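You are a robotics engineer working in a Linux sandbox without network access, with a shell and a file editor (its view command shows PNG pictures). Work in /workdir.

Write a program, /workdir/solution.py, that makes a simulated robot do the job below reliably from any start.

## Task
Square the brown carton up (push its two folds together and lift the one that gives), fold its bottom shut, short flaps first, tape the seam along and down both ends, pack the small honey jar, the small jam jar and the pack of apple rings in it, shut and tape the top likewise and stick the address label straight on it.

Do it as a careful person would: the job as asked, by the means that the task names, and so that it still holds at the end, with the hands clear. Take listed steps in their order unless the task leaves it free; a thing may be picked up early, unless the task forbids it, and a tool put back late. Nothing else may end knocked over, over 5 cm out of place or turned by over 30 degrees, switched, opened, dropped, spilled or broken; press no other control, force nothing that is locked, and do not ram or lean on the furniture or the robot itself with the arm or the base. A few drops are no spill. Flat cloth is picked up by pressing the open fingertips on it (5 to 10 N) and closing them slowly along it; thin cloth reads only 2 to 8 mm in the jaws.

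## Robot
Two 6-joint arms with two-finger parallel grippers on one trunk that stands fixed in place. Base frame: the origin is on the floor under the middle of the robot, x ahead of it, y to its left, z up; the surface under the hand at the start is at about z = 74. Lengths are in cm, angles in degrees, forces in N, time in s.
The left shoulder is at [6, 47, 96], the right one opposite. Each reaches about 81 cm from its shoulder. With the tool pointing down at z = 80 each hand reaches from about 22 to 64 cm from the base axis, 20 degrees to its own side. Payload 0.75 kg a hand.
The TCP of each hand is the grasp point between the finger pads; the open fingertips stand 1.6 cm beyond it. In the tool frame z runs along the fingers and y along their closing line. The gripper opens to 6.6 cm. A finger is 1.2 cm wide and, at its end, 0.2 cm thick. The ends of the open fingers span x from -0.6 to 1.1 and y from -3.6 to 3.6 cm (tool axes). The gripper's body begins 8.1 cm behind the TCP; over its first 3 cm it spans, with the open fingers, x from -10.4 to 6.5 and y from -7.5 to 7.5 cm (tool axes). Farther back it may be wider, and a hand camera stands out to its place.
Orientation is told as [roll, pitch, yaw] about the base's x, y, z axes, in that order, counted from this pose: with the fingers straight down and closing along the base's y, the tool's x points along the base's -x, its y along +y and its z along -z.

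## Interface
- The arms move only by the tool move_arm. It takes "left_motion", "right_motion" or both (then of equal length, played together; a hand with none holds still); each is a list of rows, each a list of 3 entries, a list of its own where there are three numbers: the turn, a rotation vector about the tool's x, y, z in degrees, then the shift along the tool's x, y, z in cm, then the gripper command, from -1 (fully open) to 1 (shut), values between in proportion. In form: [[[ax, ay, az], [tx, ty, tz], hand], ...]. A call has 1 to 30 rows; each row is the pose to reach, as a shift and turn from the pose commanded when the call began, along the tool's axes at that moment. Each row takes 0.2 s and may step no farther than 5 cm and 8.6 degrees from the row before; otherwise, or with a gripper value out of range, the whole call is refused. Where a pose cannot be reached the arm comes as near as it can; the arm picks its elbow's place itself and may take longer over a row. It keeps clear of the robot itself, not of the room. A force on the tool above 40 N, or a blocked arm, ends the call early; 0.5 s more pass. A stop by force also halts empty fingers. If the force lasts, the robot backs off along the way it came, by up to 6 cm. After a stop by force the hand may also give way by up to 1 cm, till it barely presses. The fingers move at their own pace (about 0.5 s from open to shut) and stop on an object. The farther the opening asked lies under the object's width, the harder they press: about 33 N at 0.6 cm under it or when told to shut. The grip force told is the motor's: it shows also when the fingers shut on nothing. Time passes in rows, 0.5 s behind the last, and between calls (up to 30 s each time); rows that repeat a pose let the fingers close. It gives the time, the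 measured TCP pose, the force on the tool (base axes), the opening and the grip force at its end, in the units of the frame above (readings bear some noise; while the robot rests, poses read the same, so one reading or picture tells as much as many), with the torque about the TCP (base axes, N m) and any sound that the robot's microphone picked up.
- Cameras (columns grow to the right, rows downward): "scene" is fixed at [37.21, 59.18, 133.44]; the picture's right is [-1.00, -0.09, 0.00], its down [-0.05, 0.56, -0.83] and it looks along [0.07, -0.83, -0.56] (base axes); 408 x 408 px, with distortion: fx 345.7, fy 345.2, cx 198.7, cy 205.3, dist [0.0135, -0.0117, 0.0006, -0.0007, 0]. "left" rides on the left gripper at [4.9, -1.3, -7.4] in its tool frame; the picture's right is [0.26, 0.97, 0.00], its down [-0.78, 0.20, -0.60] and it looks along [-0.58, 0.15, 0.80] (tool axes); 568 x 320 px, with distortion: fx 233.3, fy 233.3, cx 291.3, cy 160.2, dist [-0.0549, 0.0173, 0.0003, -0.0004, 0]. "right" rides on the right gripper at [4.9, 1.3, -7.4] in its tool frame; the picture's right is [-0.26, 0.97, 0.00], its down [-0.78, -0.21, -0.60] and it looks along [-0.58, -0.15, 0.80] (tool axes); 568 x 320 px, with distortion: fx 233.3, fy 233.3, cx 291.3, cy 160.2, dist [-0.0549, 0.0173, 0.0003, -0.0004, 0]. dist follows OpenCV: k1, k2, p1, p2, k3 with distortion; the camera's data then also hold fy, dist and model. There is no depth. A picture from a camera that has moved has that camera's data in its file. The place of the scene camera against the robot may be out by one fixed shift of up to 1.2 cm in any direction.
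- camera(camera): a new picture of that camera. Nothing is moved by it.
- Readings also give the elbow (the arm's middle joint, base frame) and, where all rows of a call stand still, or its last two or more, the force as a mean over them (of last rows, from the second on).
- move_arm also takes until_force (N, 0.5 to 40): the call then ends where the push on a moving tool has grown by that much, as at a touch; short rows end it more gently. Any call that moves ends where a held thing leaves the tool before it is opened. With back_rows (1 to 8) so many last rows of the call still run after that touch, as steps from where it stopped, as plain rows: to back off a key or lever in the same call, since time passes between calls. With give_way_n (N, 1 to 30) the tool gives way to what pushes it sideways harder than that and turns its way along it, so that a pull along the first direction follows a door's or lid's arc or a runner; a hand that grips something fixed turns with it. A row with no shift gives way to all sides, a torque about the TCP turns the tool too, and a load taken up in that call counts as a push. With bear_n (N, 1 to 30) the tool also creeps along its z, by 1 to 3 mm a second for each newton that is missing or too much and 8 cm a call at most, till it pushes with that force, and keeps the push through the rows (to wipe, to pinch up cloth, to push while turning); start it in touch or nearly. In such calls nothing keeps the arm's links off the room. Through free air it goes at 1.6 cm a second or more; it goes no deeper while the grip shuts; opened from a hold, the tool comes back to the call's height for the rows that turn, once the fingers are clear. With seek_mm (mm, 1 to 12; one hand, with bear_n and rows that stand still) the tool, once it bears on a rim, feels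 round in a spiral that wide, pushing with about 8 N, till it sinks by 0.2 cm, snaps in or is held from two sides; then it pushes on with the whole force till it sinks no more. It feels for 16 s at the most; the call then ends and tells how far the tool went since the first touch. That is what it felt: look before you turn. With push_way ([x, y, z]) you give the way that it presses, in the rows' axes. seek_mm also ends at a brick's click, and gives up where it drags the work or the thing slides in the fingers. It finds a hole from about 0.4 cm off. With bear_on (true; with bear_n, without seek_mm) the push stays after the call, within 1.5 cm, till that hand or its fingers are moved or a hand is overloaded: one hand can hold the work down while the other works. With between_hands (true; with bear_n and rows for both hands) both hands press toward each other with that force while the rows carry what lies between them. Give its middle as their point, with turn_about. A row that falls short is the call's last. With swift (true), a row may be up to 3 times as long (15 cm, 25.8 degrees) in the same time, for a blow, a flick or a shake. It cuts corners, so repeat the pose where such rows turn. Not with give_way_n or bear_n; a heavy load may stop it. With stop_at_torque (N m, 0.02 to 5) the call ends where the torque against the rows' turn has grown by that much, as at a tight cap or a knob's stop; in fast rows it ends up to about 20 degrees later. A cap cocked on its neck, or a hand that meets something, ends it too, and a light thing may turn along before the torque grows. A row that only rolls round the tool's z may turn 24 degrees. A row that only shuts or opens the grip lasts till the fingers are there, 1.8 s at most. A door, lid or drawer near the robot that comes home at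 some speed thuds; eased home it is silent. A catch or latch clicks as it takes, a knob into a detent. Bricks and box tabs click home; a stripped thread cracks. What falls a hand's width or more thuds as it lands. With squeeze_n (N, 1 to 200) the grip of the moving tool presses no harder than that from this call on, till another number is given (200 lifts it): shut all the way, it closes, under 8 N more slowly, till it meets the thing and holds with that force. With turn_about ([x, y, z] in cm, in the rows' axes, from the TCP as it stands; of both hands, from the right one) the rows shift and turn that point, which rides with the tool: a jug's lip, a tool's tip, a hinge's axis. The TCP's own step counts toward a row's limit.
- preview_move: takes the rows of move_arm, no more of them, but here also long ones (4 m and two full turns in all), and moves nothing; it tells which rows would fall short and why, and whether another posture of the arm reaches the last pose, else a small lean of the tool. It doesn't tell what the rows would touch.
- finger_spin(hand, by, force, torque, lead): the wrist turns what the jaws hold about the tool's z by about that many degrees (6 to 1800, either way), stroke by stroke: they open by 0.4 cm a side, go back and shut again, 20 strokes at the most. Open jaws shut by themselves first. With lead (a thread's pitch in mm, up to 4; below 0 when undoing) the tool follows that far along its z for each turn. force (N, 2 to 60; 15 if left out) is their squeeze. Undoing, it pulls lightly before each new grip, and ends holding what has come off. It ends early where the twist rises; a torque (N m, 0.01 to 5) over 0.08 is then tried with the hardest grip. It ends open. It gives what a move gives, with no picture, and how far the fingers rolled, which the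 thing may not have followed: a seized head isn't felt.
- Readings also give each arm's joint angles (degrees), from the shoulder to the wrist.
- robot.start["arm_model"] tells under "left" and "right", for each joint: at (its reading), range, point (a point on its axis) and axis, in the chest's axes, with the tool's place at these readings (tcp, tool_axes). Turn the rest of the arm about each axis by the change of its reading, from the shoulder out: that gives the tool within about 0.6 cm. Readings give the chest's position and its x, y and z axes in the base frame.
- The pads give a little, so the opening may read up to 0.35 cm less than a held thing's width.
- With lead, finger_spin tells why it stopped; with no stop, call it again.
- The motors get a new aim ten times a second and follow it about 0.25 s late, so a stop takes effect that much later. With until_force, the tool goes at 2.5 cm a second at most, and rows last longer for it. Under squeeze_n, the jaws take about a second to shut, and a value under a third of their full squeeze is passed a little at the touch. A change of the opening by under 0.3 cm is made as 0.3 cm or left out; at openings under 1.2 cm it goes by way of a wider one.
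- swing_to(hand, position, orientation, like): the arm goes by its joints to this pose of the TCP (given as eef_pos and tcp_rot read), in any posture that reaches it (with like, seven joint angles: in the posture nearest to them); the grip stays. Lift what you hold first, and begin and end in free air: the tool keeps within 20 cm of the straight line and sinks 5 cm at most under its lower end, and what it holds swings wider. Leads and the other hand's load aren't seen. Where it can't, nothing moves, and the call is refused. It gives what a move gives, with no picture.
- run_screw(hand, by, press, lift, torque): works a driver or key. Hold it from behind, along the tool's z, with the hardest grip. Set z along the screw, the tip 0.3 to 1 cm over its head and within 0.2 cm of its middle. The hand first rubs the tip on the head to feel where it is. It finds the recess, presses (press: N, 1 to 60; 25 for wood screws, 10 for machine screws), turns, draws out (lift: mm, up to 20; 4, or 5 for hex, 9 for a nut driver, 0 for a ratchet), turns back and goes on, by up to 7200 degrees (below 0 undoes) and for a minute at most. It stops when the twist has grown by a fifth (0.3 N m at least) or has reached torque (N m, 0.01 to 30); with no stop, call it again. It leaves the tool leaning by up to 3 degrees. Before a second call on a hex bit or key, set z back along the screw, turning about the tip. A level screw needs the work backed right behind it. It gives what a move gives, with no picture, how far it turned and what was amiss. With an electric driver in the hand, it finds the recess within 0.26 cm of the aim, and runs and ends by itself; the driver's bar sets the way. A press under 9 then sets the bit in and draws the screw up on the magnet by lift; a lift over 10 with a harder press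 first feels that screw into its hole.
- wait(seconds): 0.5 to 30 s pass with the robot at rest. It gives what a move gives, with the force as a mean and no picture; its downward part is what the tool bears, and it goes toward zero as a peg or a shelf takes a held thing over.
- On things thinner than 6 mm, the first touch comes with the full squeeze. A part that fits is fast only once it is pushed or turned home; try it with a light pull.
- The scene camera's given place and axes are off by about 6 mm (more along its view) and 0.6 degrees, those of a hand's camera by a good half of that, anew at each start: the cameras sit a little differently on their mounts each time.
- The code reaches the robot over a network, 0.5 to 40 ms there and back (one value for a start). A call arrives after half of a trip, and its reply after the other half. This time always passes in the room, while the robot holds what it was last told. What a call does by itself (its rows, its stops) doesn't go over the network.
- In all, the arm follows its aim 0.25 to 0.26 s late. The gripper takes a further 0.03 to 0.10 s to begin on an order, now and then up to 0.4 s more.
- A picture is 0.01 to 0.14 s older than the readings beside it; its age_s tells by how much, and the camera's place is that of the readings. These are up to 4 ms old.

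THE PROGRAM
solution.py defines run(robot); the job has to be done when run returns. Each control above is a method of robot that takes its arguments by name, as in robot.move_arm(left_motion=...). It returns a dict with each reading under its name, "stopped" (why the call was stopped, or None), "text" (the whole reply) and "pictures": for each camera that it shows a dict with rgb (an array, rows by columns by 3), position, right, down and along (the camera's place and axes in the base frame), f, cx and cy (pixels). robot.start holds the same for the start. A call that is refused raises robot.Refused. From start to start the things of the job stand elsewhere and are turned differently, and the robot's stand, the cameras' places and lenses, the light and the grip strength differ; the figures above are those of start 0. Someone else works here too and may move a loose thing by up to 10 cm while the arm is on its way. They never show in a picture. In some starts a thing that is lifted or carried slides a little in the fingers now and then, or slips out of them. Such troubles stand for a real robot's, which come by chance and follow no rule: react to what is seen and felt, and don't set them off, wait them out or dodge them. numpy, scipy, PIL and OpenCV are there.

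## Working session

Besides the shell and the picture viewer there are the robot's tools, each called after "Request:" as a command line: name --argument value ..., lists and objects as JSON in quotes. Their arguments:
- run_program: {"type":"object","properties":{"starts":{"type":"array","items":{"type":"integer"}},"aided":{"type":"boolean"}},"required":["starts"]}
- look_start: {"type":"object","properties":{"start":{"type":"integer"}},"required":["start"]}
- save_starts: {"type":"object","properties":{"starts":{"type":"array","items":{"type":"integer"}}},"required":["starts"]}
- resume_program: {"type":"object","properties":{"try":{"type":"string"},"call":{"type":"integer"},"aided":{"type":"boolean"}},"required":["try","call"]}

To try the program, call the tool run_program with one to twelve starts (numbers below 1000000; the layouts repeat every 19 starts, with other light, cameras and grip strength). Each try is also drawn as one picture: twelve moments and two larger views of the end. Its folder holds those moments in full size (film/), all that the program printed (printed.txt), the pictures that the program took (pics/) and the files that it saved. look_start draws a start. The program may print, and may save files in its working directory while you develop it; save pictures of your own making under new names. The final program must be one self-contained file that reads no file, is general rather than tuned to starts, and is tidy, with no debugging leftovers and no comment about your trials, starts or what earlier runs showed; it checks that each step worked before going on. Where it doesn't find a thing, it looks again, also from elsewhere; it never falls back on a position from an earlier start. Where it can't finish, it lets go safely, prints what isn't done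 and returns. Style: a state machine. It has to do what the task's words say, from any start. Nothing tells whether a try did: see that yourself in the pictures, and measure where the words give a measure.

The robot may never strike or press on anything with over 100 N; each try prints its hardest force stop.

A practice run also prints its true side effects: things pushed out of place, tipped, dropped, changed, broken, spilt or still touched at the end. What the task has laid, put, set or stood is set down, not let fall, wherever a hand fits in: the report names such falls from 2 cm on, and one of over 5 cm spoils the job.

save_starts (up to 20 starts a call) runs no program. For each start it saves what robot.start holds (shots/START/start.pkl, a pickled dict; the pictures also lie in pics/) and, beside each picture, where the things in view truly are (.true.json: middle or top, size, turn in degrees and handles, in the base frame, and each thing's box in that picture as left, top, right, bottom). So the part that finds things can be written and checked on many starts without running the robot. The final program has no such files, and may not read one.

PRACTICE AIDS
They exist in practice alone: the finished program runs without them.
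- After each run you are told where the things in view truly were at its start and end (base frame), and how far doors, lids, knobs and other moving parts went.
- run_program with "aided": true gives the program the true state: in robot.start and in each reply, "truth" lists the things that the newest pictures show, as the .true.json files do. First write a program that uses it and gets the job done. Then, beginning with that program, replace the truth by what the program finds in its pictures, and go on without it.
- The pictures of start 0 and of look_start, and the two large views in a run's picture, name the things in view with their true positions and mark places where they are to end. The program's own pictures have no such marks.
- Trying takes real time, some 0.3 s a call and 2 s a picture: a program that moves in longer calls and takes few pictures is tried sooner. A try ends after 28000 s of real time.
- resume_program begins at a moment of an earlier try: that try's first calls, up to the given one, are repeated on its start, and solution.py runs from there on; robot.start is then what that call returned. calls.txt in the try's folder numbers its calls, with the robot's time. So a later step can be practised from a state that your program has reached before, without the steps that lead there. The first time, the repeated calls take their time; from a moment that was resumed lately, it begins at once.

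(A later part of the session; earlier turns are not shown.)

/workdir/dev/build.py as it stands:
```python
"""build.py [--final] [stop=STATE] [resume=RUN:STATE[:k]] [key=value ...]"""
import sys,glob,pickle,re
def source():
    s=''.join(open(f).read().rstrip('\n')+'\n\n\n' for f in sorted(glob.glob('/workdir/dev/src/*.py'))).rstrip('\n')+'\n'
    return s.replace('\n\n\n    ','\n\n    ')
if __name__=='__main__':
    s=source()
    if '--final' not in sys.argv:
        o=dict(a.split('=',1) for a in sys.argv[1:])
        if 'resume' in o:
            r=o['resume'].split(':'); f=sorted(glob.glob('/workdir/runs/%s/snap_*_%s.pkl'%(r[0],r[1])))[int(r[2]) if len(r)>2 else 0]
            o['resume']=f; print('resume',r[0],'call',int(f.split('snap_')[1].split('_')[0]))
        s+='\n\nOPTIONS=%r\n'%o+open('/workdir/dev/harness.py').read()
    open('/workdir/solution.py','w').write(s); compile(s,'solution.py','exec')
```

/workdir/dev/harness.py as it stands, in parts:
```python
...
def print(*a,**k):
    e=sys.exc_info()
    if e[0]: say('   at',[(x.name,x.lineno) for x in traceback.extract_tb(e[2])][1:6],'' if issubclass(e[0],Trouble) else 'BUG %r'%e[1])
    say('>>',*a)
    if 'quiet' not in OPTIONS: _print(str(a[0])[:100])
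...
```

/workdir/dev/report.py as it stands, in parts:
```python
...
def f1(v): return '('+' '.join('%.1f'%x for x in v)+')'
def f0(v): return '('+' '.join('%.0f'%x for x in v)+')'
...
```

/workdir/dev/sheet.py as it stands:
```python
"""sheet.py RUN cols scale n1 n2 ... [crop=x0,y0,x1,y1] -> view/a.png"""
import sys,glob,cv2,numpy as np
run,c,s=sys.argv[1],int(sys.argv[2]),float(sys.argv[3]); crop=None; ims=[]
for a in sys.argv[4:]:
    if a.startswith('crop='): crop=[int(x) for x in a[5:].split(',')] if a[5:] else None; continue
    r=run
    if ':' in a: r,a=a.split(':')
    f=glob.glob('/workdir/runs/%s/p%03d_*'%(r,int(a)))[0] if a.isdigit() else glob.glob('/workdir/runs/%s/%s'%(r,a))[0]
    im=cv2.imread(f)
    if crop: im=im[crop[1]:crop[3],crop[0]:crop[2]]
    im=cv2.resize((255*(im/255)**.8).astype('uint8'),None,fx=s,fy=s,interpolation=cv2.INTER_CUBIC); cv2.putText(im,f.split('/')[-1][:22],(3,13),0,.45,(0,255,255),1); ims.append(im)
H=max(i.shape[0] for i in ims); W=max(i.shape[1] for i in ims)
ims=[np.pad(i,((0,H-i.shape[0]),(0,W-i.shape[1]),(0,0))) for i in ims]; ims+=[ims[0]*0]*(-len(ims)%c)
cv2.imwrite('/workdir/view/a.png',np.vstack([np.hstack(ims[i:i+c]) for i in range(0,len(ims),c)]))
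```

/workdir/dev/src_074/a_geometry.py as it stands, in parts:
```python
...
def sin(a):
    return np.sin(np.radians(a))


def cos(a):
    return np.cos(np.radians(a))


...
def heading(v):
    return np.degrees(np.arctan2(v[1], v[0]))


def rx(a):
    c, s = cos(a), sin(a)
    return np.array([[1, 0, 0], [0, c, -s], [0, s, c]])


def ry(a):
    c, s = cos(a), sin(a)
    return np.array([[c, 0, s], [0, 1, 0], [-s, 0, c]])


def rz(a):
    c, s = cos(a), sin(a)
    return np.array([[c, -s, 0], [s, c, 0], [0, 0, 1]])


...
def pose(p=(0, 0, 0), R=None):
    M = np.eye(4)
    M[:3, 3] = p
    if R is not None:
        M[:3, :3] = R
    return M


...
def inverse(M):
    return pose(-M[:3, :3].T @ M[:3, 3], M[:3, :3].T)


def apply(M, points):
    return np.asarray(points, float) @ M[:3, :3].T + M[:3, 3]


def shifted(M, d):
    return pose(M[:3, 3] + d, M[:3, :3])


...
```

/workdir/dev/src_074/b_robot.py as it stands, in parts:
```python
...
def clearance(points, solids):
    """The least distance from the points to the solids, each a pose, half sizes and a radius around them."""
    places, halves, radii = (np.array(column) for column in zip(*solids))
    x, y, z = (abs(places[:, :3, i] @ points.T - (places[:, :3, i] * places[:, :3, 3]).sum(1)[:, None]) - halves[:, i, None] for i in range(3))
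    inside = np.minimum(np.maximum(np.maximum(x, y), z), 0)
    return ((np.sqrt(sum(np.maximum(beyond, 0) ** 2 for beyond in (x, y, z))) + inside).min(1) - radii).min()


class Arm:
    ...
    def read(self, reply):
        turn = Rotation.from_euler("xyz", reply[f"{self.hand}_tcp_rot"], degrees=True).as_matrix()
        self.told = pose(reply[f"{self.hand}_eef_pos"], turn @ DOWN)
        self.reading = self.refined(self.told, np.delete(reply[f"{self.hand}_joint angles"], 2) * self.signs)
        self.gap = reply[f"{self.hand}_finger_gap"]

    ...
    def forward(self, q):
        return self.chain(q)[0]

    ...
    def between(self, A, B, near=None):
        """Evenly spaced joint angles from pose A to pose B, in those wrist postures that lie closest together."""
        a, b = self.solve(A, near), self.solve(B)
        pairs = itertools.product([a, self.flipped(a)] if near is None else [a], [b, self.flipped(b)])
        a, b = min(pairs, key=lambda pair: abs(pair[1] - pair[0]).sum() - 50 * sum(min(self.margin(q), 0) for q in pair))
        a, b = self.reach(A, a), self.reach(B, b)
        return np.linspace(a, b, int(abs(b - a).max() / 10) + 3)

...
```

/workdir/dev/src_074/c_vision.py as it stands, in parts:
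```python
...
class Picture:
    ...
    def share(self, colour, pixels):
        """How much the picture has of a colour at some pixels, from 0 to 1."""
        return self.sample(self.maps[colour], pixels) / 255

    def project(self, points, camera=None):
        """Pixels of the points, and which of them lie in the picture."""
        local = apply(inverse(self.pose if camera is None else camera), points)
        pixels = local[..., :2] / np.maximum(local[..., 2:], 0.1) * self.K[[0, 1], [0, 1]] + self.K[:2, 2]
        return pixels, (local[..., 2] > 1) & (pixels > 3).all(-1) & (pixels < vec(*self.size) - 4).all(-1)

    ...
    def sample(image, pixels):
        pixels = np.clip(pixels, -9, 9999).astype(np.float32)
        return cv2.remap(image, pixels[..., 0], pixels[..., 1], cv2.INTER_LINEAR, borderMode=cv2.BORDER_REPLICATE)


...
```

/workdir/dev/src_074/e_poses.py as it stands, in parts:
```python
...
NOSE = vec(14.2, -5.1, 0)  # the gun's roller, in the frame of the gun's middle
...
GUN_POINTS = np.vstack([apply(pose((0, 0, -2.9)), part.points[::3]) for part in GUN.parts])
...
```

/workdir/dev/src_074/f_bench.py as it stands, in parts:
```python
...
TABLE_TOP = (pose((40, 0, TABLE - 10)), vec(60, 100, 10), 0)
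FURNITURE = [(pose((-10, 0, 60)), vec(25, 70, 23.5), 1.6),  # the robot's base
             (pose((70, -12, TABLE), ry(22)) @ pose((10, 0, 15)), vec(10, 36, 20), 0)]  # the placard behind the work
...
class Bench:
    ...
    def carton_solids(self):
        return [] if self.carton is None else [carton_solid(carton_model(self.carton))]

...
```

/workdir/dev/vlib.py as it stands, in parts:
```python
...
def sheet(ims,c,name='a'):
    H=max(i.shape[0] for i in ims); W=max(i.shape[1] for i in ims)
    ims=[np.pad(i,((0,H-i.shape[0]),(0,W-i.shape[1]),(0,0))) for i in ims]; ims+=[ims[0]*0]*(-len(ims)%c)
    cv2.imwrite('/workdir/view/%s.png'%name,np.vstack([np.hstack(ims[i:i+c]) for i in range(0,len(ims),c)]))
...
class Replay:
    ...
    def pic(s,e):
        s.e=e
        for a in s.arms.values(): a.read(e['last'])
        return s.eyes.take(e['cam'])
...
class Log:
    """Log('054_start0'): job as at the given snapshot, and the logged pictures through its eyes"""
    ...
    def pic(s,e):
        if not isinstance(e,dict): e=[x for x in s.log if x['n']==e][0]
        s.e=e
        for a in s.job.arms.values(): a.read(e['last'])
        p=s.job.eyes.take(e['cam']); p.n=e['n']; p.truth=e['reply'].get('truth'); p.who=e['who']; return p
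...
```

```bash
cd /workdir && grep -n 'moved\|^35[0-9]' runs/074_start24/full.txt | head -12; ls runs/074_start24 | grep -E '^p3[5-9]' | head -30; python3 - <<'EOF'
import pickle
log=pickle.load(open('/workdir/runs/074_start24/log.pkl','rb'))
last=None
for e in log:
    for t in e['reply'].get('truth',[]):
        if 'gun' in t['name'] and (last is None or t.get('centre')!=last): print(e['n'],{k:v for k,v in t.items() if k not in('box',)}); last=t.get('centre')
EOF
```

```text
4:     moved 115 brown carton (54 -20 74) (40 -18 74) -57.0 0
11:     moved 171 brown carton (37 -19 74) (40 -22 75) -46.0 4
14:     moved 187 brown carton (40 -22 74) (42 -23 74) -47.0 0
17:     moved 211 brown carton (42 -23 74) (34 -21 86) -50.0 90
24:     moved 272 brown carton (34 -21 86) (35 -22 86) -48.0 90
30:     moved 319 red tape gun (51 -54 77) (60 -38 101) 131.0 90
35:351 15m return_gun>recover
36:354 15m recover>assess
37:354 15m assess>take_stock LOST tape
38:     moved 359 red tape gun (60 -38 101) (48 -66 77) 127.0 174
p355_scene_take_stock.png
p359_right_take_stock.png
p362_right_take_stock.png
p366_right_take_stock.png
p369_right_take_stock.png
p371_scene_take_stock.png
p375_right_take_stock.png
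p379_right_take_stock.png
p383_right_take_stock.png
p387_right_take_stock.png
p389_scene_take_stock.png
p394_right_take_stock.png
p399_right_take_stock.png
39 {'name': 'red tape gun', 'centre': [50.6, -53.7, 76.9], 'size': [30.7, 12.5, 5.8], 'yaw': 2.0, 'tilt': 0, 'foot_top_z': [74.0, 79.8], 'handles': [[41.3, -55.7, 76.9]]}
319 {'name': 'red tape gun', 'centre': [59.8, -38.5, 101.1], 'size': [30.7, 12.5, 5.8], 'yaw': 131.0, 'tilt': 90, 'foot_top_z': [85.3, 116.9], 'handles': [[62.9, -42.0, 109.4]]}
321 {'name': 'red tape gun', 'centre': [59.9, -38.5, 101.1], 'size': [30.7, 12.5, 5.8], 'yaw': 131.0, 'tilt': 90, 'foot_top_z': [85.3, 116.9], 'handles': [[62.9, -42.0, 109.4]]}
359 {'name': 'red tape gun', 'centre': [48.1, -66.0, 76.7], 'size': [30.7, 12.5, 5.8], 'yaw': 127.0, 'tilt': 174, 'foot_top_z': [72.5, 81.0], 'handles': [[52.3, -74.5, 76.1]]}
369 {'name': 'red tape gun', 'centre': [48.0, -66.2, 76.7], 'size': [30.7, 12.5, 5.8], 'yaw': 126.0, 'tilt': 175, 'foot_top_z': [72.6, 80.9], 'handles': [[52.1, -74.8, 76.1]]}
375 {'name': 'red tape gun', 'centre': [47.7, -66.5, 76.8], 'size': [30.7, 12.5, 5.8], 'yaw': 126.0, 'tilt': 174, 'foot_top_z': [72.5, 81.0], 'handles': [[51.8, -75.1, 76.1]]}
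383 {'name': 'red tape gun', 'centre': [47.6, -66.7, 76.7], 'size': [30.7, 12.5, 5.8], 'yaw': 126.0, 'tilt': 175, 'foot_top_z': [72.6, 80.9], 'handles': [[51.6, -75.3, 76.1]]}
403 {'name': 'red tape gun', 'centre': [47.2, -67.4, 76.7], 'size': [30.7, 12.5, 5.8], 'yaw': 124.0, 'tilt': 176, 'foot_top_z': [72.7, 80.7], 'handles': [[51.0, -76.1, 76.1]]}
413 {'name': 'red tape gun', 'centre': [47.1, -67.5, 76.7], 'size': [30.7, 12.5, 5.8], 'yaw': 123.0, 'tilt': 176, 'foot_top_z': [72.6, 80.8], 'handles': [[50.7, -76.3, 76.1]]}
```

View /workdir/runs/074_start24/film.png

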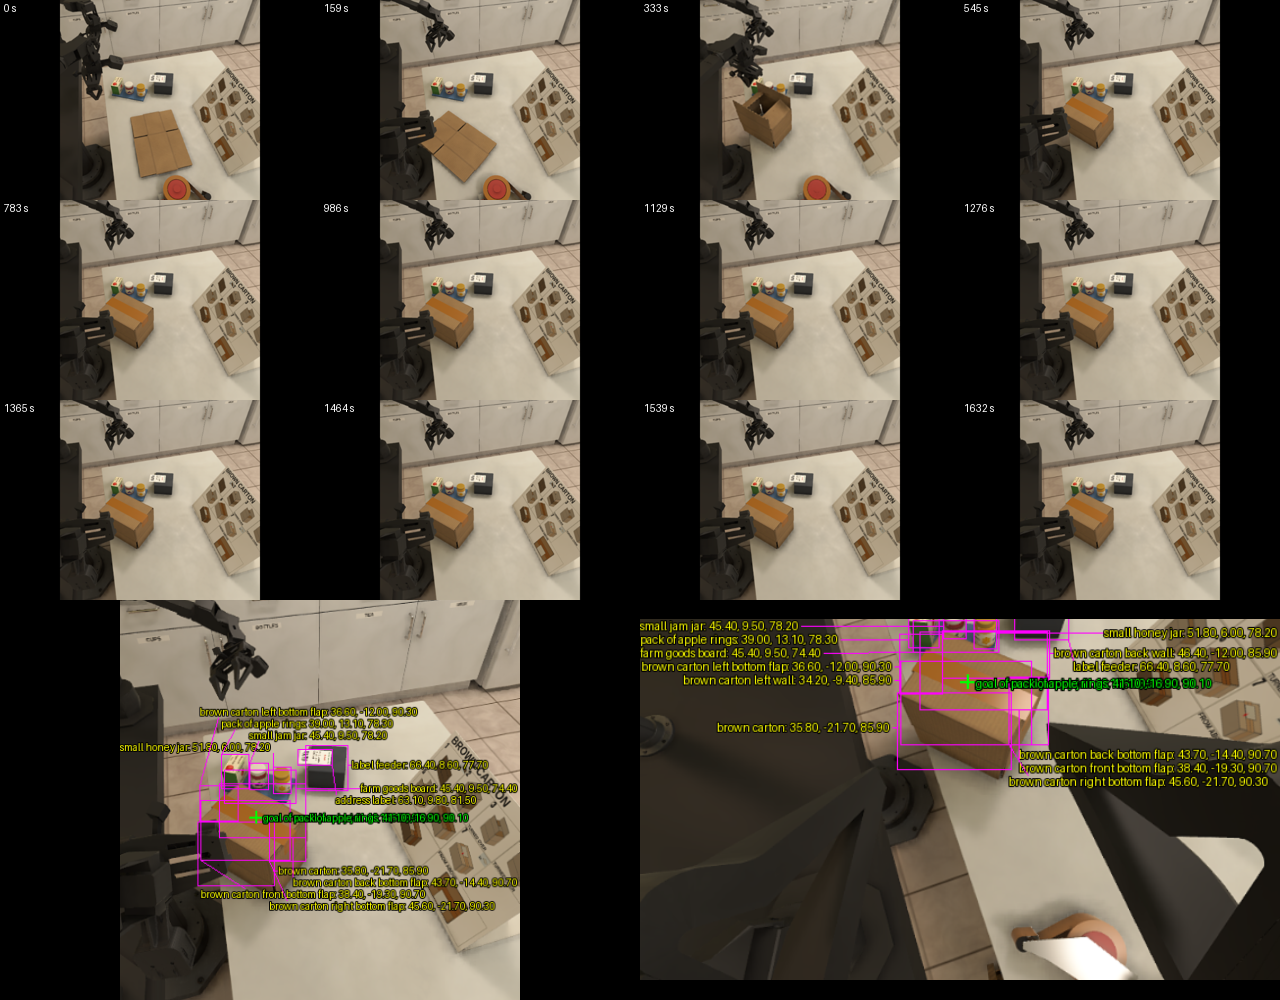

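```bash
cd /workdir && cat > /tmp/t5.py <<'EOF'
exec(open('/workdir/dev/vlib.py').read())
lg=Log('074_start24','return_gun',0); job=lg.job
for e in lg.log:
    if 344<=e['n']<=352:
        r=e['reply']; print(e['n'],e['kind'],e['who'][:2],'t%.1f'%r['clock'],'gap',r['right_finger_gap'],r['right_finger_force'],r['right_eef_pos'],r['right_force'],np.round(r['right_joint angles']))
arm=job.arms['right']; e=[x for x in lg.log if x['n']==350][0]; arm.read(e['reply']); arm.goal=e['goal']['right']
M=job.holds['right'].pose; a=56
W=shifted(M, M[:3, 0] * (19.7 - 19.7 * cos(a) + 2.9 * sin(a)) + Z * (19.7 * sin(a) + 2.9 * cos(a) - 2.9+6))
for q in arm.between(arm.goal,W,arm.q):
    G=arm.forward(q)@job.gun_held; P=apply(G,GUN_POINTS)
    print(q.round(),'tcp',arm.forward(q)[:3,3].round(),'nose',apply(G,NOSE).round(),'x',G[:3,0].round(2),'y',G[:3,1].round(2),'room %.1f'%clearance(P,FURNITURE+job.carton_solids()+[TABLE_TOP]))
EOF
python3 /tmp/t5.py; grep -n "left the tool" runs/0[56]*/full.txt runs/0[56]*/printed.txt runs/07*/full.txt 2>/dev/null | cut -c1-170 | awk -F: '!s[$1]++' | head -20
```

```text
344 move_arm ['roll:1766', 'roll:67'] t522.1 gap 2.18 32.6 [28.77, -3.76, 105.03] [-0.9, 12.4, -0.3] [ 76.  11.   0.  88. -41.  65.  39.]
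345 move_arm ['roll:1766', 'roll:64'] t525.2 gap 2.18 32.8 [32.01, -7.25, 118.22] [1.2, 1.9, -8.0] [ 61.   2.   0.  71. -11.  72.  20.]
346 move_arm ['withdraw:1152', 'return_gun:1812'] t529.2 gap 2.18 33.0 [32.0, -7.31, 118.49] [1.1, 3.3, -6.5] [ 61.   2.   0.  71. -11.  72.  20.]
347 swing_to ['travel:1115', 'park:1144'] t530.6 gap 2.18 32.8 [32.0, -7.34, 118.54] [0.3, 3.4, -6.3] [ 61.   2.   0.  71. -11.  72.  20.]
348 swing_to ['travel:1115', 'park:1144'] t532.0 gap 2.18 32.6 [31.98, -7.34, 118.59] [0.8, 3.4, -6.3] [ 61.   2.   0.  71. -11.  72.  20.]
349 move_arm ['park:1146', 'return_gun:1813'] t532.9 gap 2.18 33.1 [31.98, -7.36, 118.63] [1.4, 3.3, -4.2] [ 61.   2.   0.  71. -11.  72.  20.]
350 move_arm ['roll:1766', 'roll:64'] t536.6 gap 2.18 32.8 [55.16, -33.34, 120.17] [-10.8, -1.8, -12.8] [  8.  15.   0.  49.  18.  84. -29.]
351 move_arm ['lay_gun_down:1799', 'return_gun:1816'] t541.1 gap 0.0 25.7 [58.23, -41.56, 111.77] [6.3, 0.0, 4.2] [ 2. 22.  0. 51. 11. 86. 49.]
352 swing_to ['travel:1115', 'park:1144'] t542.4 gap 0.0 24.7 [45.51, -44.17, 115.52] [7.7, -1.4, 3.0] [-11.   0.   0.  77.  31.  93.  66.]
[  8.  15.  50.  19.  86. -30.] tcp [ 54. -34. 120.] nose [ 52. -31. 101.] x [-0. -0. -1.] y [ 0.66 -0.75 -0.  ] room 19.3
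[  7.  16.  50.  18.  86. -21.] tcp [ 55. -35. 119.] nose [ 52. -30. 100.] x [-0.08  0.06 -1.  ] y [ 0.53 -0.84 -0.09] room 18.3
[  6.  17.  50.  17.  86. -11.] tcp [ 55. -36. 118.] nose [ 51. -30.  99.] x [-0.15  0.12 -0.98] y [ 0.38 -0.91 -0.17] room 17.3
[ 5. 18. 50. 16. 87. -2.] tcp [ 56. -37. 117.] nose [ 51. -29.  99.] x [-0.2   0.2  -0.96] y [ 0.22 -0.95 -0.24] room 16.5
[ 5. 19. 51. 16. 87.  8.] tcp [ 56. -38. 116.] nose [ 52. -29.  99.] x [-0.23  0.28 -0.93] y [ 0.04 -0.96 -0.29] room 15.7
[ 4. 19. 51. 15. 87. 17.] tcp [ 57. -39. 115.] nose [ 53. -29.  98.] x [-0.24  0.35 -0.9 ] y [-0.14 -0.93 -0.33] room 15.1
[ 3. 20. 51. 14. 88. 27.] tcp [ 57. -40. 114.] nose [ 54. -28.  98.] x [-0.23  0.43 -0.87] y [-0.31 -0.88 -0.35] room 14.6
[ 2. 21. 51. 13. 88. 36.] tcp [ 57. -41. 113.] nose [ 55. -28.  98.] x [-0.21  0.5  -0.84] y [-0.48 -0.8  -0.36] room 14.1
[ 1. 22. 51. 12. 88. 46.] tcp [ 57. -42. 112.] nose [ 56. -28.  97.] x [-0.17  0.56 -0.81] y [-0.63 -0.69 -0.35] room 13.9
[ 0. 23. 52. 11. 88. 55.] tcp [ 58. -43. 111.] nose [ 58. -29.  97.] x [-0.11  0.61 -0.78] y [-0.76 -0.56 -0.33] room 13.7
[-0. 24. 52. 10. 89. 65.] tcp [ 58. -44. 110.] nose [ 60. -30.  96.] x [-0.04  0.65 -0.76] y [-0.86 -0.41 -0.3 ] room 13.8
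[-1. 25. 52.  9. 89. 74.] tcp [ 58. -45. 109.] nose [ 62. -31.  95.] x [ 0.03  0.67 -0.74] y [-0.93 -0.25 -0.27] room 14.0
[-2. 26. 52.  8. 89. 84.] tcp [ 58. -46. 108.] nose [ 64. -33.  94.] x [ 0.12  0.68 -0.73] y [-0.97 -0.07 -0.22] room 14.3
[-3. 27. 53.  7. 90. 93.] tcp [ 58. -47. 107.] nose [ 65. -35.  93.] x [ 0.2   0.66 -0.72] y [-0.98  0.1  -0.18] room 14.9
[ -4.  28.  53.   6.  90. 103.] tcp [ 58. -48. 106.] nose [ 67. -37.  92.] x [ 0.29  0.63 -0.72] y [-0.95  0.28 -0.13] room 14.8
[ -5.  29.  53.   6.  90. 112.] tcp [ 58. -49. 105.] nose [ 68. -40.  91.] x [ 0.37  0.58 -0.73] y [-0.89  0.44 -0.09] room 14.0
[ -5.  29.  53.   5.  91. 121.] tcp [ 58. -50. 104.] nose [ 69. -42.  89.] x [ 0.44  0.52 -0.74] y [-0.8   0.6  -0.05] room 12.8
[ -6.  30.  53.   4.  91. 131.] tcp [ 58. -51. 103.] nose [ 70. -45.  88.] x [ 0.5   0.44 -0.75] y [-0.68  0.73 -0.02] room 11.6
[ -7.  31.  54.   3.  91. 140.] tcp [ 58. -52. 102.] nose [ 70. -49.  87.] x [ 0.54  0.35 -0.77] y [-0.54  0.84 -0.  ] room 10.6
[ -8.  32.  54.   2.  92. 150.] tcp [ 57. -53. 101.] nose [ 70. -52.  85.] x [ 0.57  0.25 -0.78] y [-0.38  0.93  0.01] room 9.9
[ -9.  33.  54.   1.  92. 159.] tcp [ 57. -55. 100.] nose [ 69. -55.  84.] x [ 0.58  0.14 -0.8 ] y [-0.21  0.98  0.02] room 9.5
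[-10.  34.  54.   0.  92. 169.] tcp [ 57. -56.  99.] nose [ 68. -58.  83.] x [ 0.57  0.02 -0.82] y [-0.03  1.    0.01] room 9.5
runs/065_start0/full.txt:12:  !! 261 roll:1500 row 6 (right hand): the held thing left the tool; the commanded pose is now the measured one
runs/066_start6/full.txt:23:  !! 246 take_gun:1628 row 27 (right hand): the held thing left the tool; the commanded pose is now the measured one
runs/050_start18/printed.txt:6:   !! 145 move stopped in row 1 (right hand): the held thing left the tool; the commanded pose is now the measured one
runs/061_start0/printed.txt:24:  !! 340 carry:1537 row 29 (left hand): the held thing left the tool; the commanded pose is now the measured one
runs/065_start0/printed.txt:1:  !! 261 roll:1500 row 6 (right hand): the held thing left the tool; the commanded pose is now the measured one
runs/074_start24/full.txt:32:  !! 351 return_gun:1816 heard: thud | row 18 (right hand): the held thing left the tool; the commanded pose is now the measured one
```

```bash
cd /workdir && python3 dev/sheet.py 074_start24 2 1.1 359 362 366 369 375 379 && python3 dev/brief.py 065 0 | cut -c1-1200; python3 dev/brief.py 066 6 | cut -c1-1800 | tail -c 900
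```

```text
== 0 (L0)  68 survey>take_stock off(0.5 0.6 0.6) | 103 take_stock>align | 114 align>align true(46.8 -17.9 -119.4 2.0) err(0.0 -0.0 0.1 -0.2) | 119 align>square true(51.2 -18.2 -72.7 2.0) err(-0.0 -0.1 -0.0 -0.6) | 144 square>square true(51.2 -18.2 -72.7 2.0) err(0.0 -0.1 -0.0 -0.6) | 149 square>stand_up true(53.9 -25.1 -72.3 88.1) err(0.0 -0.1 -0.1 0.1) | 165 stand_up>fold_shorts | 197 fold_shorts>fold_longs true(38.9 -16.4 -49.6)(98 0 -0 0 0) err(-0.0 -0.1 -0.3)(-0 -0 -1 -1 -2) true(38.0 -15.9 -51.3)(92 -2 59 0 0) err(-0.0 0.0 -0.4)(0 0 -0 -0 -2) | 237 fold_longs>press_shut true(38.5 -16.4 -51.5)(93 -2 59 0 58) err(-0.1 -0.0 -0.2)(0 -1 0 0 -3) true(39.2 -17.5 -51.5)(92 48 88 0 85) err(-0.1 -0.1 -0.4)(-0 0 -3 0 -5) true(39.6 -17.1 -51.7)(90 47 87 49 87) err(-0.1 -0.1 -0.4)(-0 1 -6 1 -7) | 245 press_shut>take_gun true(39.5 -17.1 -51.8)(90 90 90 90 90) err(-0.0 -0.1 -0.3)(-0 0 0 1 0) | 256 take_gun>tape | !! 261 roll:1500 row 6 (right hand): the held thing left the tool; the commanded pose is now the measured one | CRASH 261 tape Stopped('stopped in row 6 (right hand): the held thing left the tool; the commanded pose i [('tape', 1512), ('roll', 1500), ('go', 382), ('move', 409), ('pl
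t found: tape gun | 303 take_stock ERR tape(7.4 -11.8 40.7) | 303 | moved 333 apple (24 -83 73) (25 -92 74) (8 8 7) -99.0 | moved 350 apple (25 -92 74) (24 -83 73) (7 7 6) -43.0 | @take_stock:1406/find_things:1248 | >>same | 355 take_stock ERR tape(7.4 -11.8 40.7) | 355 | moved 359 apple (25 -92 74) (24 -83 73) (7 7 6) -43.0 | @take_stock:1406/find_things:1248 | >>same | 404 take_stock ERR tape(7.4 -11.8 40.7) | 404 | moved 458 apple (24 -83 73) (25 -92 74) (8 8 7) -99.0 | @take_stock:1406/find_things:1248 | >>same | 459 take_stock ERR tape(7.4 -11.8 40.7) | 459 | moved 484 apple (25 -92 74) (24 -83 73) (7 7 6) -43.0 | moved 506 apple (25 -92 74) (24 -83 73) (7 7 6) -43.0 | @take_stock:1406/find_things:1248 | >>same | 513 take_stock ERR tape(7.4 -11.8 40.7) | 513 | moved 525 apple (25 -92 74) (24 -83 73) (7 7 6) -43.0 | moved 559 apple (24 -83 73) (25 -92 74) (8 8 7) -99.0 | @take_stock
```

View /workdir/view/a.png

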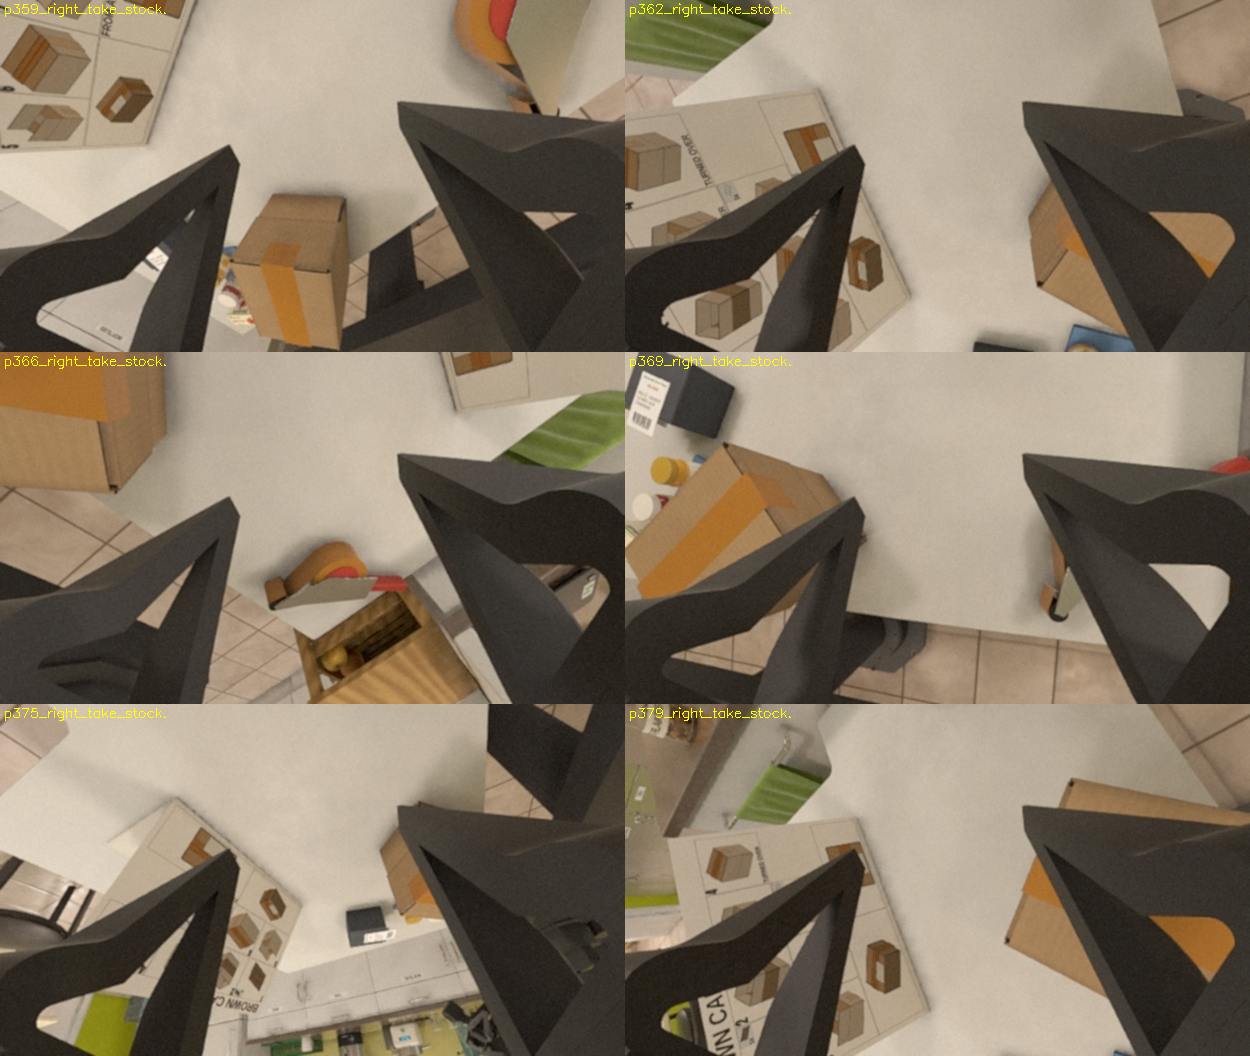

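```bash
cd /workdir && python3 - <<'EOF'
import pickle,glob
for r in ('066_start6','065_start0'):
    log=pickle.load(open('/workdir/runs/%s/log.pkl'%r,'rb')); last=None; k=0
    for e in log:
        for t in e['reply'].get('truth',[]):
            if 'gun' in t['name'] and (last is None or abs(t['centre'][0]-last[0])+abs(t['centre'][1]-last[1])>1): print(r,e['n'],t['centre'],t['yaw'],t['tilt'],t['handles']); last=t['centre']
    print([ (e['n'],e['kind'][:4],round(e['reply']['clock'])) for e in log if e['state'] in('take_gun','tape') and 'clock' in e['reply']][-8:])
log=pickle.load(open('/workdir/runs/074_start26/log.pkl','rb'))
print([ (e['n'],e['who'][0].split(':')[0][:6],e['who'][-1].split(':')[1],round(e['reply']['clock'])) for e in log if e['state'] in('take_gun','tape','return_gun') and 'clock' in e['reply'] and e['n']<330])
EOF
ls runs/065_start0 | head -30; tail -5 runs/065_start0/calls.txt
```

```text
066_start6 1 [43.6, -43.8, 76.9] 6.0 0 [[34.5, -46.5, 76.9]]
066_start6 252 [36.7, -32.1, 76.7] -34.0 176 [[29.9, -25.5, 76.1]]
[(240, 'swin', 364), (242, 'wait', 365), (244, 'move', 367), (245, 'move', 368), (246, 'move', 375)]
065_start0 3 [43.8, -48.0, 76.9] 5.0 0 [[34.6, -50.5, 76.9]]
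065_start0 252 [48.3, -47.5, 98.2] 8.0 56 [[43.4, -49.9, 106.0]]
065_start0 253 [49.8, -47.2, 99.8] 8.0 31 [[42.2, -50.0, 104.6]]
065_start0 255 [50.0, -38.0, 108.3] 100.0 76 [[51.4, -41.2, 117.1]]
065_start0 256 [52.3, -35.2, 112.9] 95.0 90 [[51.3, -33.9, 122.3]]
065_start0 257 [56.0, -40.4, 101.1] 127.0 90 [[58.9, -44.1, 109.4]]
[(252, 'move', 373), (253, 'move', 375), (254, 'move', 376), (255, 'move', 383), (256, 'move', 386), (257, 'move', 389), (259, 'wait', 390), (261, 'move', 392)]
[(277, 'travel', '1737', 392), (279, 'close_', '1737', 393), (281, 'grip_g', '1737', 395), (282, 'grip', '1737', 397), (283, 'take_g', '1740', 403), (284, 'take_g', '1741', 404), (285, 'take_g', '1742', 406), (286, 'take_g', '1744', 413), (287, 'take_g', '1744', 415), (288, 'roll', '1774', 418), (290, 'see_gu', '1775', 419), (292, 'roll', '1776', 421), (293, 'roll', '1778', 424), (294, 'roll', '1780', 426), (295, 'roll', '1782', 427), (296, 'roll', '1785', 434), (297, 'roll', '1785', 440), (298, 'tape', '1786', 442), (299, 'tape', '1787', 445), (300, 'tape', '1788', 447), (301, 'roll', '1789', 453), (302, 'roll', '1789', 457), (303, 'roll', '1790', 464), (304, 'roll', '1790', 470), (305, 'roll', '1790', 471), (306, 'roll', '1790', 473), (307, 'roll', '1790', 474), (308, 'roll', '1790', 475), (309, 'roll', '1790', 476), (310, 'roll', '1790', 477), (311, 'roll', '1791', 478), (312, 'roll', '1791', 480), (313, 'roll', '1791', 482), (314, 'roll', '1791', 484), (315, 'roll', '1792', 487), (316, 'withdr', '1812', 491), (317, 'travel', '1813', 493), (318, 'travel', '1813', 494), (319, 'park', '1813', 496), (320, 'roll', '1815', 499), (321, 'lay_gu', '1816', 506), (322, 'lay_gu', '1816', 508), (323, 'lay_gu', '1816', 514), (324, 'releas', '1816', 516), (325, 'lay_gu', '1816', 517), (326, 'travel',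 '1817', 520), (327, 'park', '1817', 520)]
calls.txt
film
film.png
full.txt
log.pkl
p001_scene_survey.jpg
p005_scene_survey.jpg
p007_left_survey.jpg
p009_right_survey.jpg
p013_left_survey.jpg
p016_left_survey.jpg
p019_left_survey.jpg
p022_left_survey.jpg
p025_left_survey.jpg
p028_left_survey.jpg
p031_left_survey.jpg
p034_left_survey.jpg
p039_right_survey.jpg
p043_right_survey.jpg
p046_right_survey.jpg
p050_right_survey.jpg
p054_right_survey.jpg
p058_right_survey.jpg
p061_right_survey.jpg
p065_right_survey.jpg
p068_scene_survey.jpg
p069_scene_take_stock.jpg
p073_right_take_stock.jpg
p076_right_take_stock.jpg
p081_right_take_stock.jpg
257 389.0 s move_arm
258 389.1 s camera
259 390.1 s wait
260 390.1 s camera
261 392.5 s move_arm
```

```bash
cd /workdir; cat > /tmp/t6.py <<'EOF'
exec(open('/workdir/dev/vlib.py').read())
ims=[]
for run in('066_start6','074_start24'):
    lg=Log(run,'take_stock',-1); job=lg.job; c=[]
    for e in lg.log:
        if e['kind']=='pic' and e['state']=='take_stock' and e['n']>250 and e['n']<700 and e['cam']=='right':
            t=[t for t in e['reply'].get('truth',[]) if 'gun' in t['name']]
            if not t: continue
            t=t[0]; p=lg.pic(e)
            cen,h=apply(job.dev_T,t['centre']),apply(job.dev_T,t['handles'][0])
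            yaw=t['yaw']+heading(job.dev_T[:,0]); G=pose(cen,rz(yaw)@ry(-3.7)@rx(180))
            k=14; x,y=np.meshgrid(np.arange(-18,18,1/k),np.arange(9,-9,-1/k))
            px,seen=p.project(apply(G,np.stack([x,y,0*x-2.9],-1)))
            im=(p.sample(p.rgb,px)[...,::-1]*seen[...,None]).astype('uint8').copy()
            free=((p.share('dark',px)<.5)&seen).mean(); eye=apply(inverse(G),p.pose[:3,3])
            for a in range(-15,16,5): im[::4,int((a+18)*k)]=(255,0,0)
            for a in(-5,0,5): im[int((9-a)*k),::4]=(255,0,0)
            cv2.putText(im,'%d %s h%s'%(e['n'],f0(eye),f1(apply(inverse(G),h))),(3,12),0,.4,(0,0,255))
            c.append((free,im))
    c.sort(key=lambda x:-x[0]); ims+=[x[1] for x in c[:3]]; print([round(x[0],2) for x in c])
sheet(ims,2)
EOF
python3 /tmp/t6.py
```

```text
[np.float64(0.98), np.float64(0.96), np.float64(0.95), np.float64(0.93), np.float64(0.93), np.float64(0.93), np.float64(0.92), np.float64(0.91), np.float64(0.91), np.float64(0.9), np.float64(0.89), np.float64(0.89), np.float64(0.89), np.float64(0.89), np.float64(0.89), np.float64(0.88), np.float64(0.88), np.float64(0.88), np.float64(0.88), np.float64(0.87), np.float64(0.86), np.float64(0.86), np.float64(0.86), np.float64(0.86), np.float64(0.85), np.float64(0.85), np.float64(0.85), np.float64(0.84), np.float64(0.84), np.float64(0.84), np.float64(0.84), np.float64(0.83), np.float64(0.83), np.float64(0.83), np.float64(0.83), np.float64(0.83), np.float64(0.82), np.float64(0.82), np.float64(0.81), np.float64(0.81), np.float64(0.81), np.float64(0.8), np.float64(0.8), np.float64(0.8), np.float64(0.79), np.float64(0.79), np.float64(0.79), np.float64(0.77), np.float64(0.77), np.float64(0.77), np.float64(0.77), np.float64(0.76), np.float64(0.75), np.float64(0.73), np.float64(0.73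), np.float64(0.73), np.float64(0.72), np.float64(0.71), np.float64(0.71), np.float64(0.7), np.float64(0.69), np.float64(0.69), np.float64(0.69), np.float64(0.69), np.float64(0.69), np.float64(0.68), np.float64(0.67), np.float64(0.66), np.float64(0.66), np.float64(0.65), np.float64(0.64), np.float64(0.63), np.float64(0.63), np.float64(0.62), np.float64(0.59), np.float64(0.56), np.float64(0.55), np.float64(0.54), np.float64(0.52), np.float64(0.51), np.float64(0.45), np.float64(0.44), np.float64(0.42), np.float64(0.39)]
[np.float64(0.96), np.float64(0.91), np.float64(0.74), np.float64(0.69), np.float64(0.65), np.float64(0.64), np.float64(0.62), np.float64(0.6), np.float64(0.58), np.float64(0.54), np.float64(0.46), np.float64(0.45), np.float64(0.4), np.float64(0.39), np.float64(0.38), np.float64(0.33), np.float64(0.32), np.float64(0.31), np.float64(0.31), np.float64(0.29), np.float64(0.29), np.float64(0.28), np.float64(0.28), np.float64(0.26), np.float64(0.24), np.float64(0.2), np.float64(0.1), np.float64(0.04), np.float64(0.02), np.float64(0.02), np.float64(0.0), np.float64(0.0)]
```

View /workdir/view/a.png

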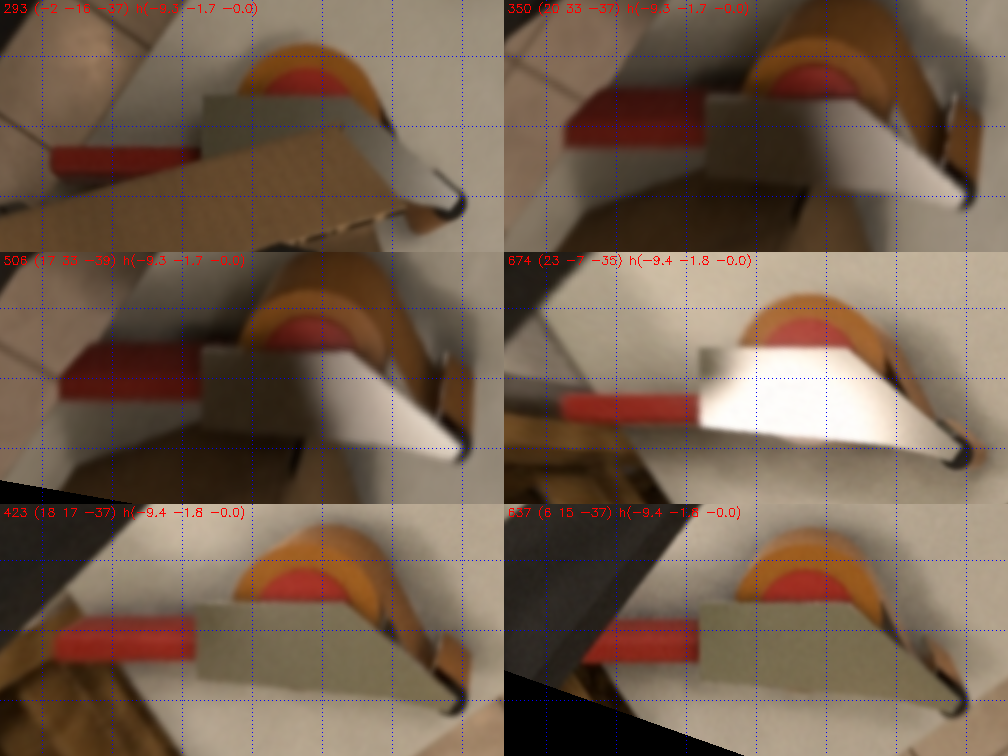

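```bash
cd /workdir && cat dev/gunlog.py | head -20; python3 dev/gunlog.py 074_start29 716 738 | cut -c1-170; ls runs/074_start29/tape*
```

```text
"""gunlog.py RUN a b: believed roller (u,w,z,tilt) vs truth where known"""
exec(open('/workdir/dev/vlib.py').read()); exec(open('/workdir/dev/report.py').read())
lg=Log(sys.argv[1],'tape',int(sys.argv[4]) if len(sys.argv)>4 else 0); job=lg.job; a,b=int(sys.argv[2]),int(sys.argv[3]); F=job.frame
def st(G):
    R=np.column_stack([-Z,X,-Y]).T@G[:3,:3]; return f1(apply(G,NOSE))+' t%.0f'%heading(R[:,0])
for i,e in enumerate(lg.log):
    if a<=e['n']<=b and e['kind']!='pic':
        job.arms['right'].read(e['last']); M=job.arms['right'].tool; nx=e if 'tool' in e else lg.log[min(i+1,len(lg.log)-1)]
        s='%d %s goal%s is%s F%s g%.2f'%(e['n'],e['who'][:2][-1],st(inverse(F)@nx['goal']['right']@job.gun_held),st(inverse(F)@M@job.gun_held),f0(F[:3,:3].T@e['last']['right_force']),e['last']['right_finger_gap'])
        job.arms['left'].read(e['last']); s+=' L'+f1(apply(inverse(F)@job.arms['left'].tool,Z*TIP))
        print(s)
716 roll:64 goal(12.4 0.0 -9.2) t-62 is(12.2 -0.1 -10.1) t-62 F(3 -1 -8) g2.16 L(-5.6 -0.5 -6.3)
717 roll:64 goal(12.4 0.0 -6.6) t-68 is(11.6 -0.2 -6.3) t-71 F(6 4 -9) g2.16 L(-5.6 -0.5 -6.3)
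718 roll:64 goal(12.2 0.0 -5.8) t-65 is(11.1 -0.2 -5.6) t-67 F(13 10 -7) g2.16 L(-5.6 -0.5 -6.3)
719 roll:64 goal(10.3 -0.0 -5.4) t-27 is(9.4 -0.3 -5.7) t-29 F(8 8 0) g2.16 L(-5.6 -0.5 -6.3)
720 roll:64 goal(3.0 -0.3 -5.6) t-10 is(2.5 -0.6 -5.9) t-10 F(3 7 6) g2.16 L(-5.6 -0.5 -6.3)
721 tape:1786 goal(3.0 -0.3 -5.6) t-10 is(2.4 -0.8 -5.8) t-10 F(0 2 -1) g2.16 L(-5.4 -0.2 -4.0)
722 tape:1787 goal(3.0 -0.3 -5.6) t-10 is(2.4 -0.8 -5.9) t-10 F(1 2 1) g2.16 L(-1.4 5.4 -6.1)
723 tape:1788 goal(3.0 -0.3 -5.6) t-10 is(2.4 -0.9 -5.9) t-10 F(1 2 0) g2.16 L(-1.4 5.5 -6.2)
724 roll:64 goal(-5.1 -0.5 -6.0) t10 is(-4.9 -0.4 -5.8) t10 F(4 -5 7) g2.16 L(-1.4 5.5 -6.2)
725 roll:64 goal(-8.3 -0.7 -5.5) t25 is(-8.2 -0.9 -5.8) t25 F(7 -6 2) g2.16 L(-1.4 5.5 -6.2)
726 roll:67 goal(-9.8 -0.7 -5.7) t47 is(-10.5 -1.5 -7.2) t45 F(6 -6 -5) g2.16 L(-1.4 5.5 -6.2)
727 roll:67 goal(-10.4 -0.7 -6.9) t68 is(-10.2 -1.2 -7.4) t68 F(3 -9 0) g2.18 L(-1.4 5.5 -6.2)
728 roll:67 goal(-10.5 -0.7 -7.0) t69 is(-10.2 -1.2 -7.4) t69 F(1 -8 0) g2.18 L(-1.4 5.5 -6.2)
729 roll:67 goal(-10.5 -0.7 -9.0) t69 is(-10.4 -0.9 -7.9) t71 F(-17 1 8) g2.16 L(-1.3 5.5 -6.2)
730 roll:67 goal(-10.5 -0.7 -9.7) t68 is(-10.6 -0.7 -8.2) t70 F(-24 4 4) g2.16 L(-1.3 5.5 -6.2)
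731 roll:67 goal(-10.5 -0.7 -10.2) t66 is(-10.7 -0.5 -8.3) t69 F(-25 4 7) g2.16 L(-1.3 5.5 -6.2)
732 roll:67 goal(-10.5 -0.7 -10.8) t65 is(-10.8 -0.4 -8.6) t68 F(-26 4 7) g2.18 L(-1.3 5.5 -6.2)
733 roll:67 goal(-10.5 -0.7 -11.3) t64 is(-10.9 -0.3 -8.8) t67 F(-27 3 9) g2.18 L(-1.3 5.5 -6.2)
734 roll:67 goal(-10.5 -0.7 -11.6) t55 is(-11.7 -0.2 -9.4) t56 F(-21 1 12) g2.26 L(-1.3 5.5 -6.2)
735 roll:67 goal(-10.5 -0.7 -11.6) t45 is(-11.9 0.3 -8.9) t45 F(-21 0 17) g2.26 L(-1.3 5.5 -6.2)
736 roll:67 goal(-10.5 -0.7 -11.6) t35 is(-11.6 0.9 -8.1) t35 F(-17 1 22) g2.21 L(-1.3 5.5 -6.2)
737 roll:67 goal(-10.9 -0.7 -11.6) t25 is(-11.3 1.4 -7.6) t25 F(-15 4 27) g2.18 L(-1.3 5.3 -6.2)
738 roll:64 goal(-15.0 -0.9 0.9) t0 is(-15.0 -0.9 0.6) t0 F(0 -0 -11) g2.16 L(-1.3 5.2 -6.2)
runs/074_start29/tape_424.png
runs/074_start29/tape_765.png
runs/074_start29/tape_824.png
```

```bash
cd /workdir && python3 - <<'EOF'
import cv2,numpy as np
a=cv2.imread('/workdir/runs/074_start29/tape_765.png'); b=cv2.imread('/workdir/runs/074_start29/tape_424.png'); w=360
def g(x): 
    n=x.shape[1]//w; t=[x[:,i*w:(i+1)*w] for i in range(n)]; t+=[t[0]*0]*(-n%3); return np.vstack([np.hstack(t[i:i+3]) for i in range(0,len(t),3)])
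cv2.imwrite('/workdir/view/a.png',np.vstack([g(a),g(b)]))
EOF
```

```text
(no output)
```

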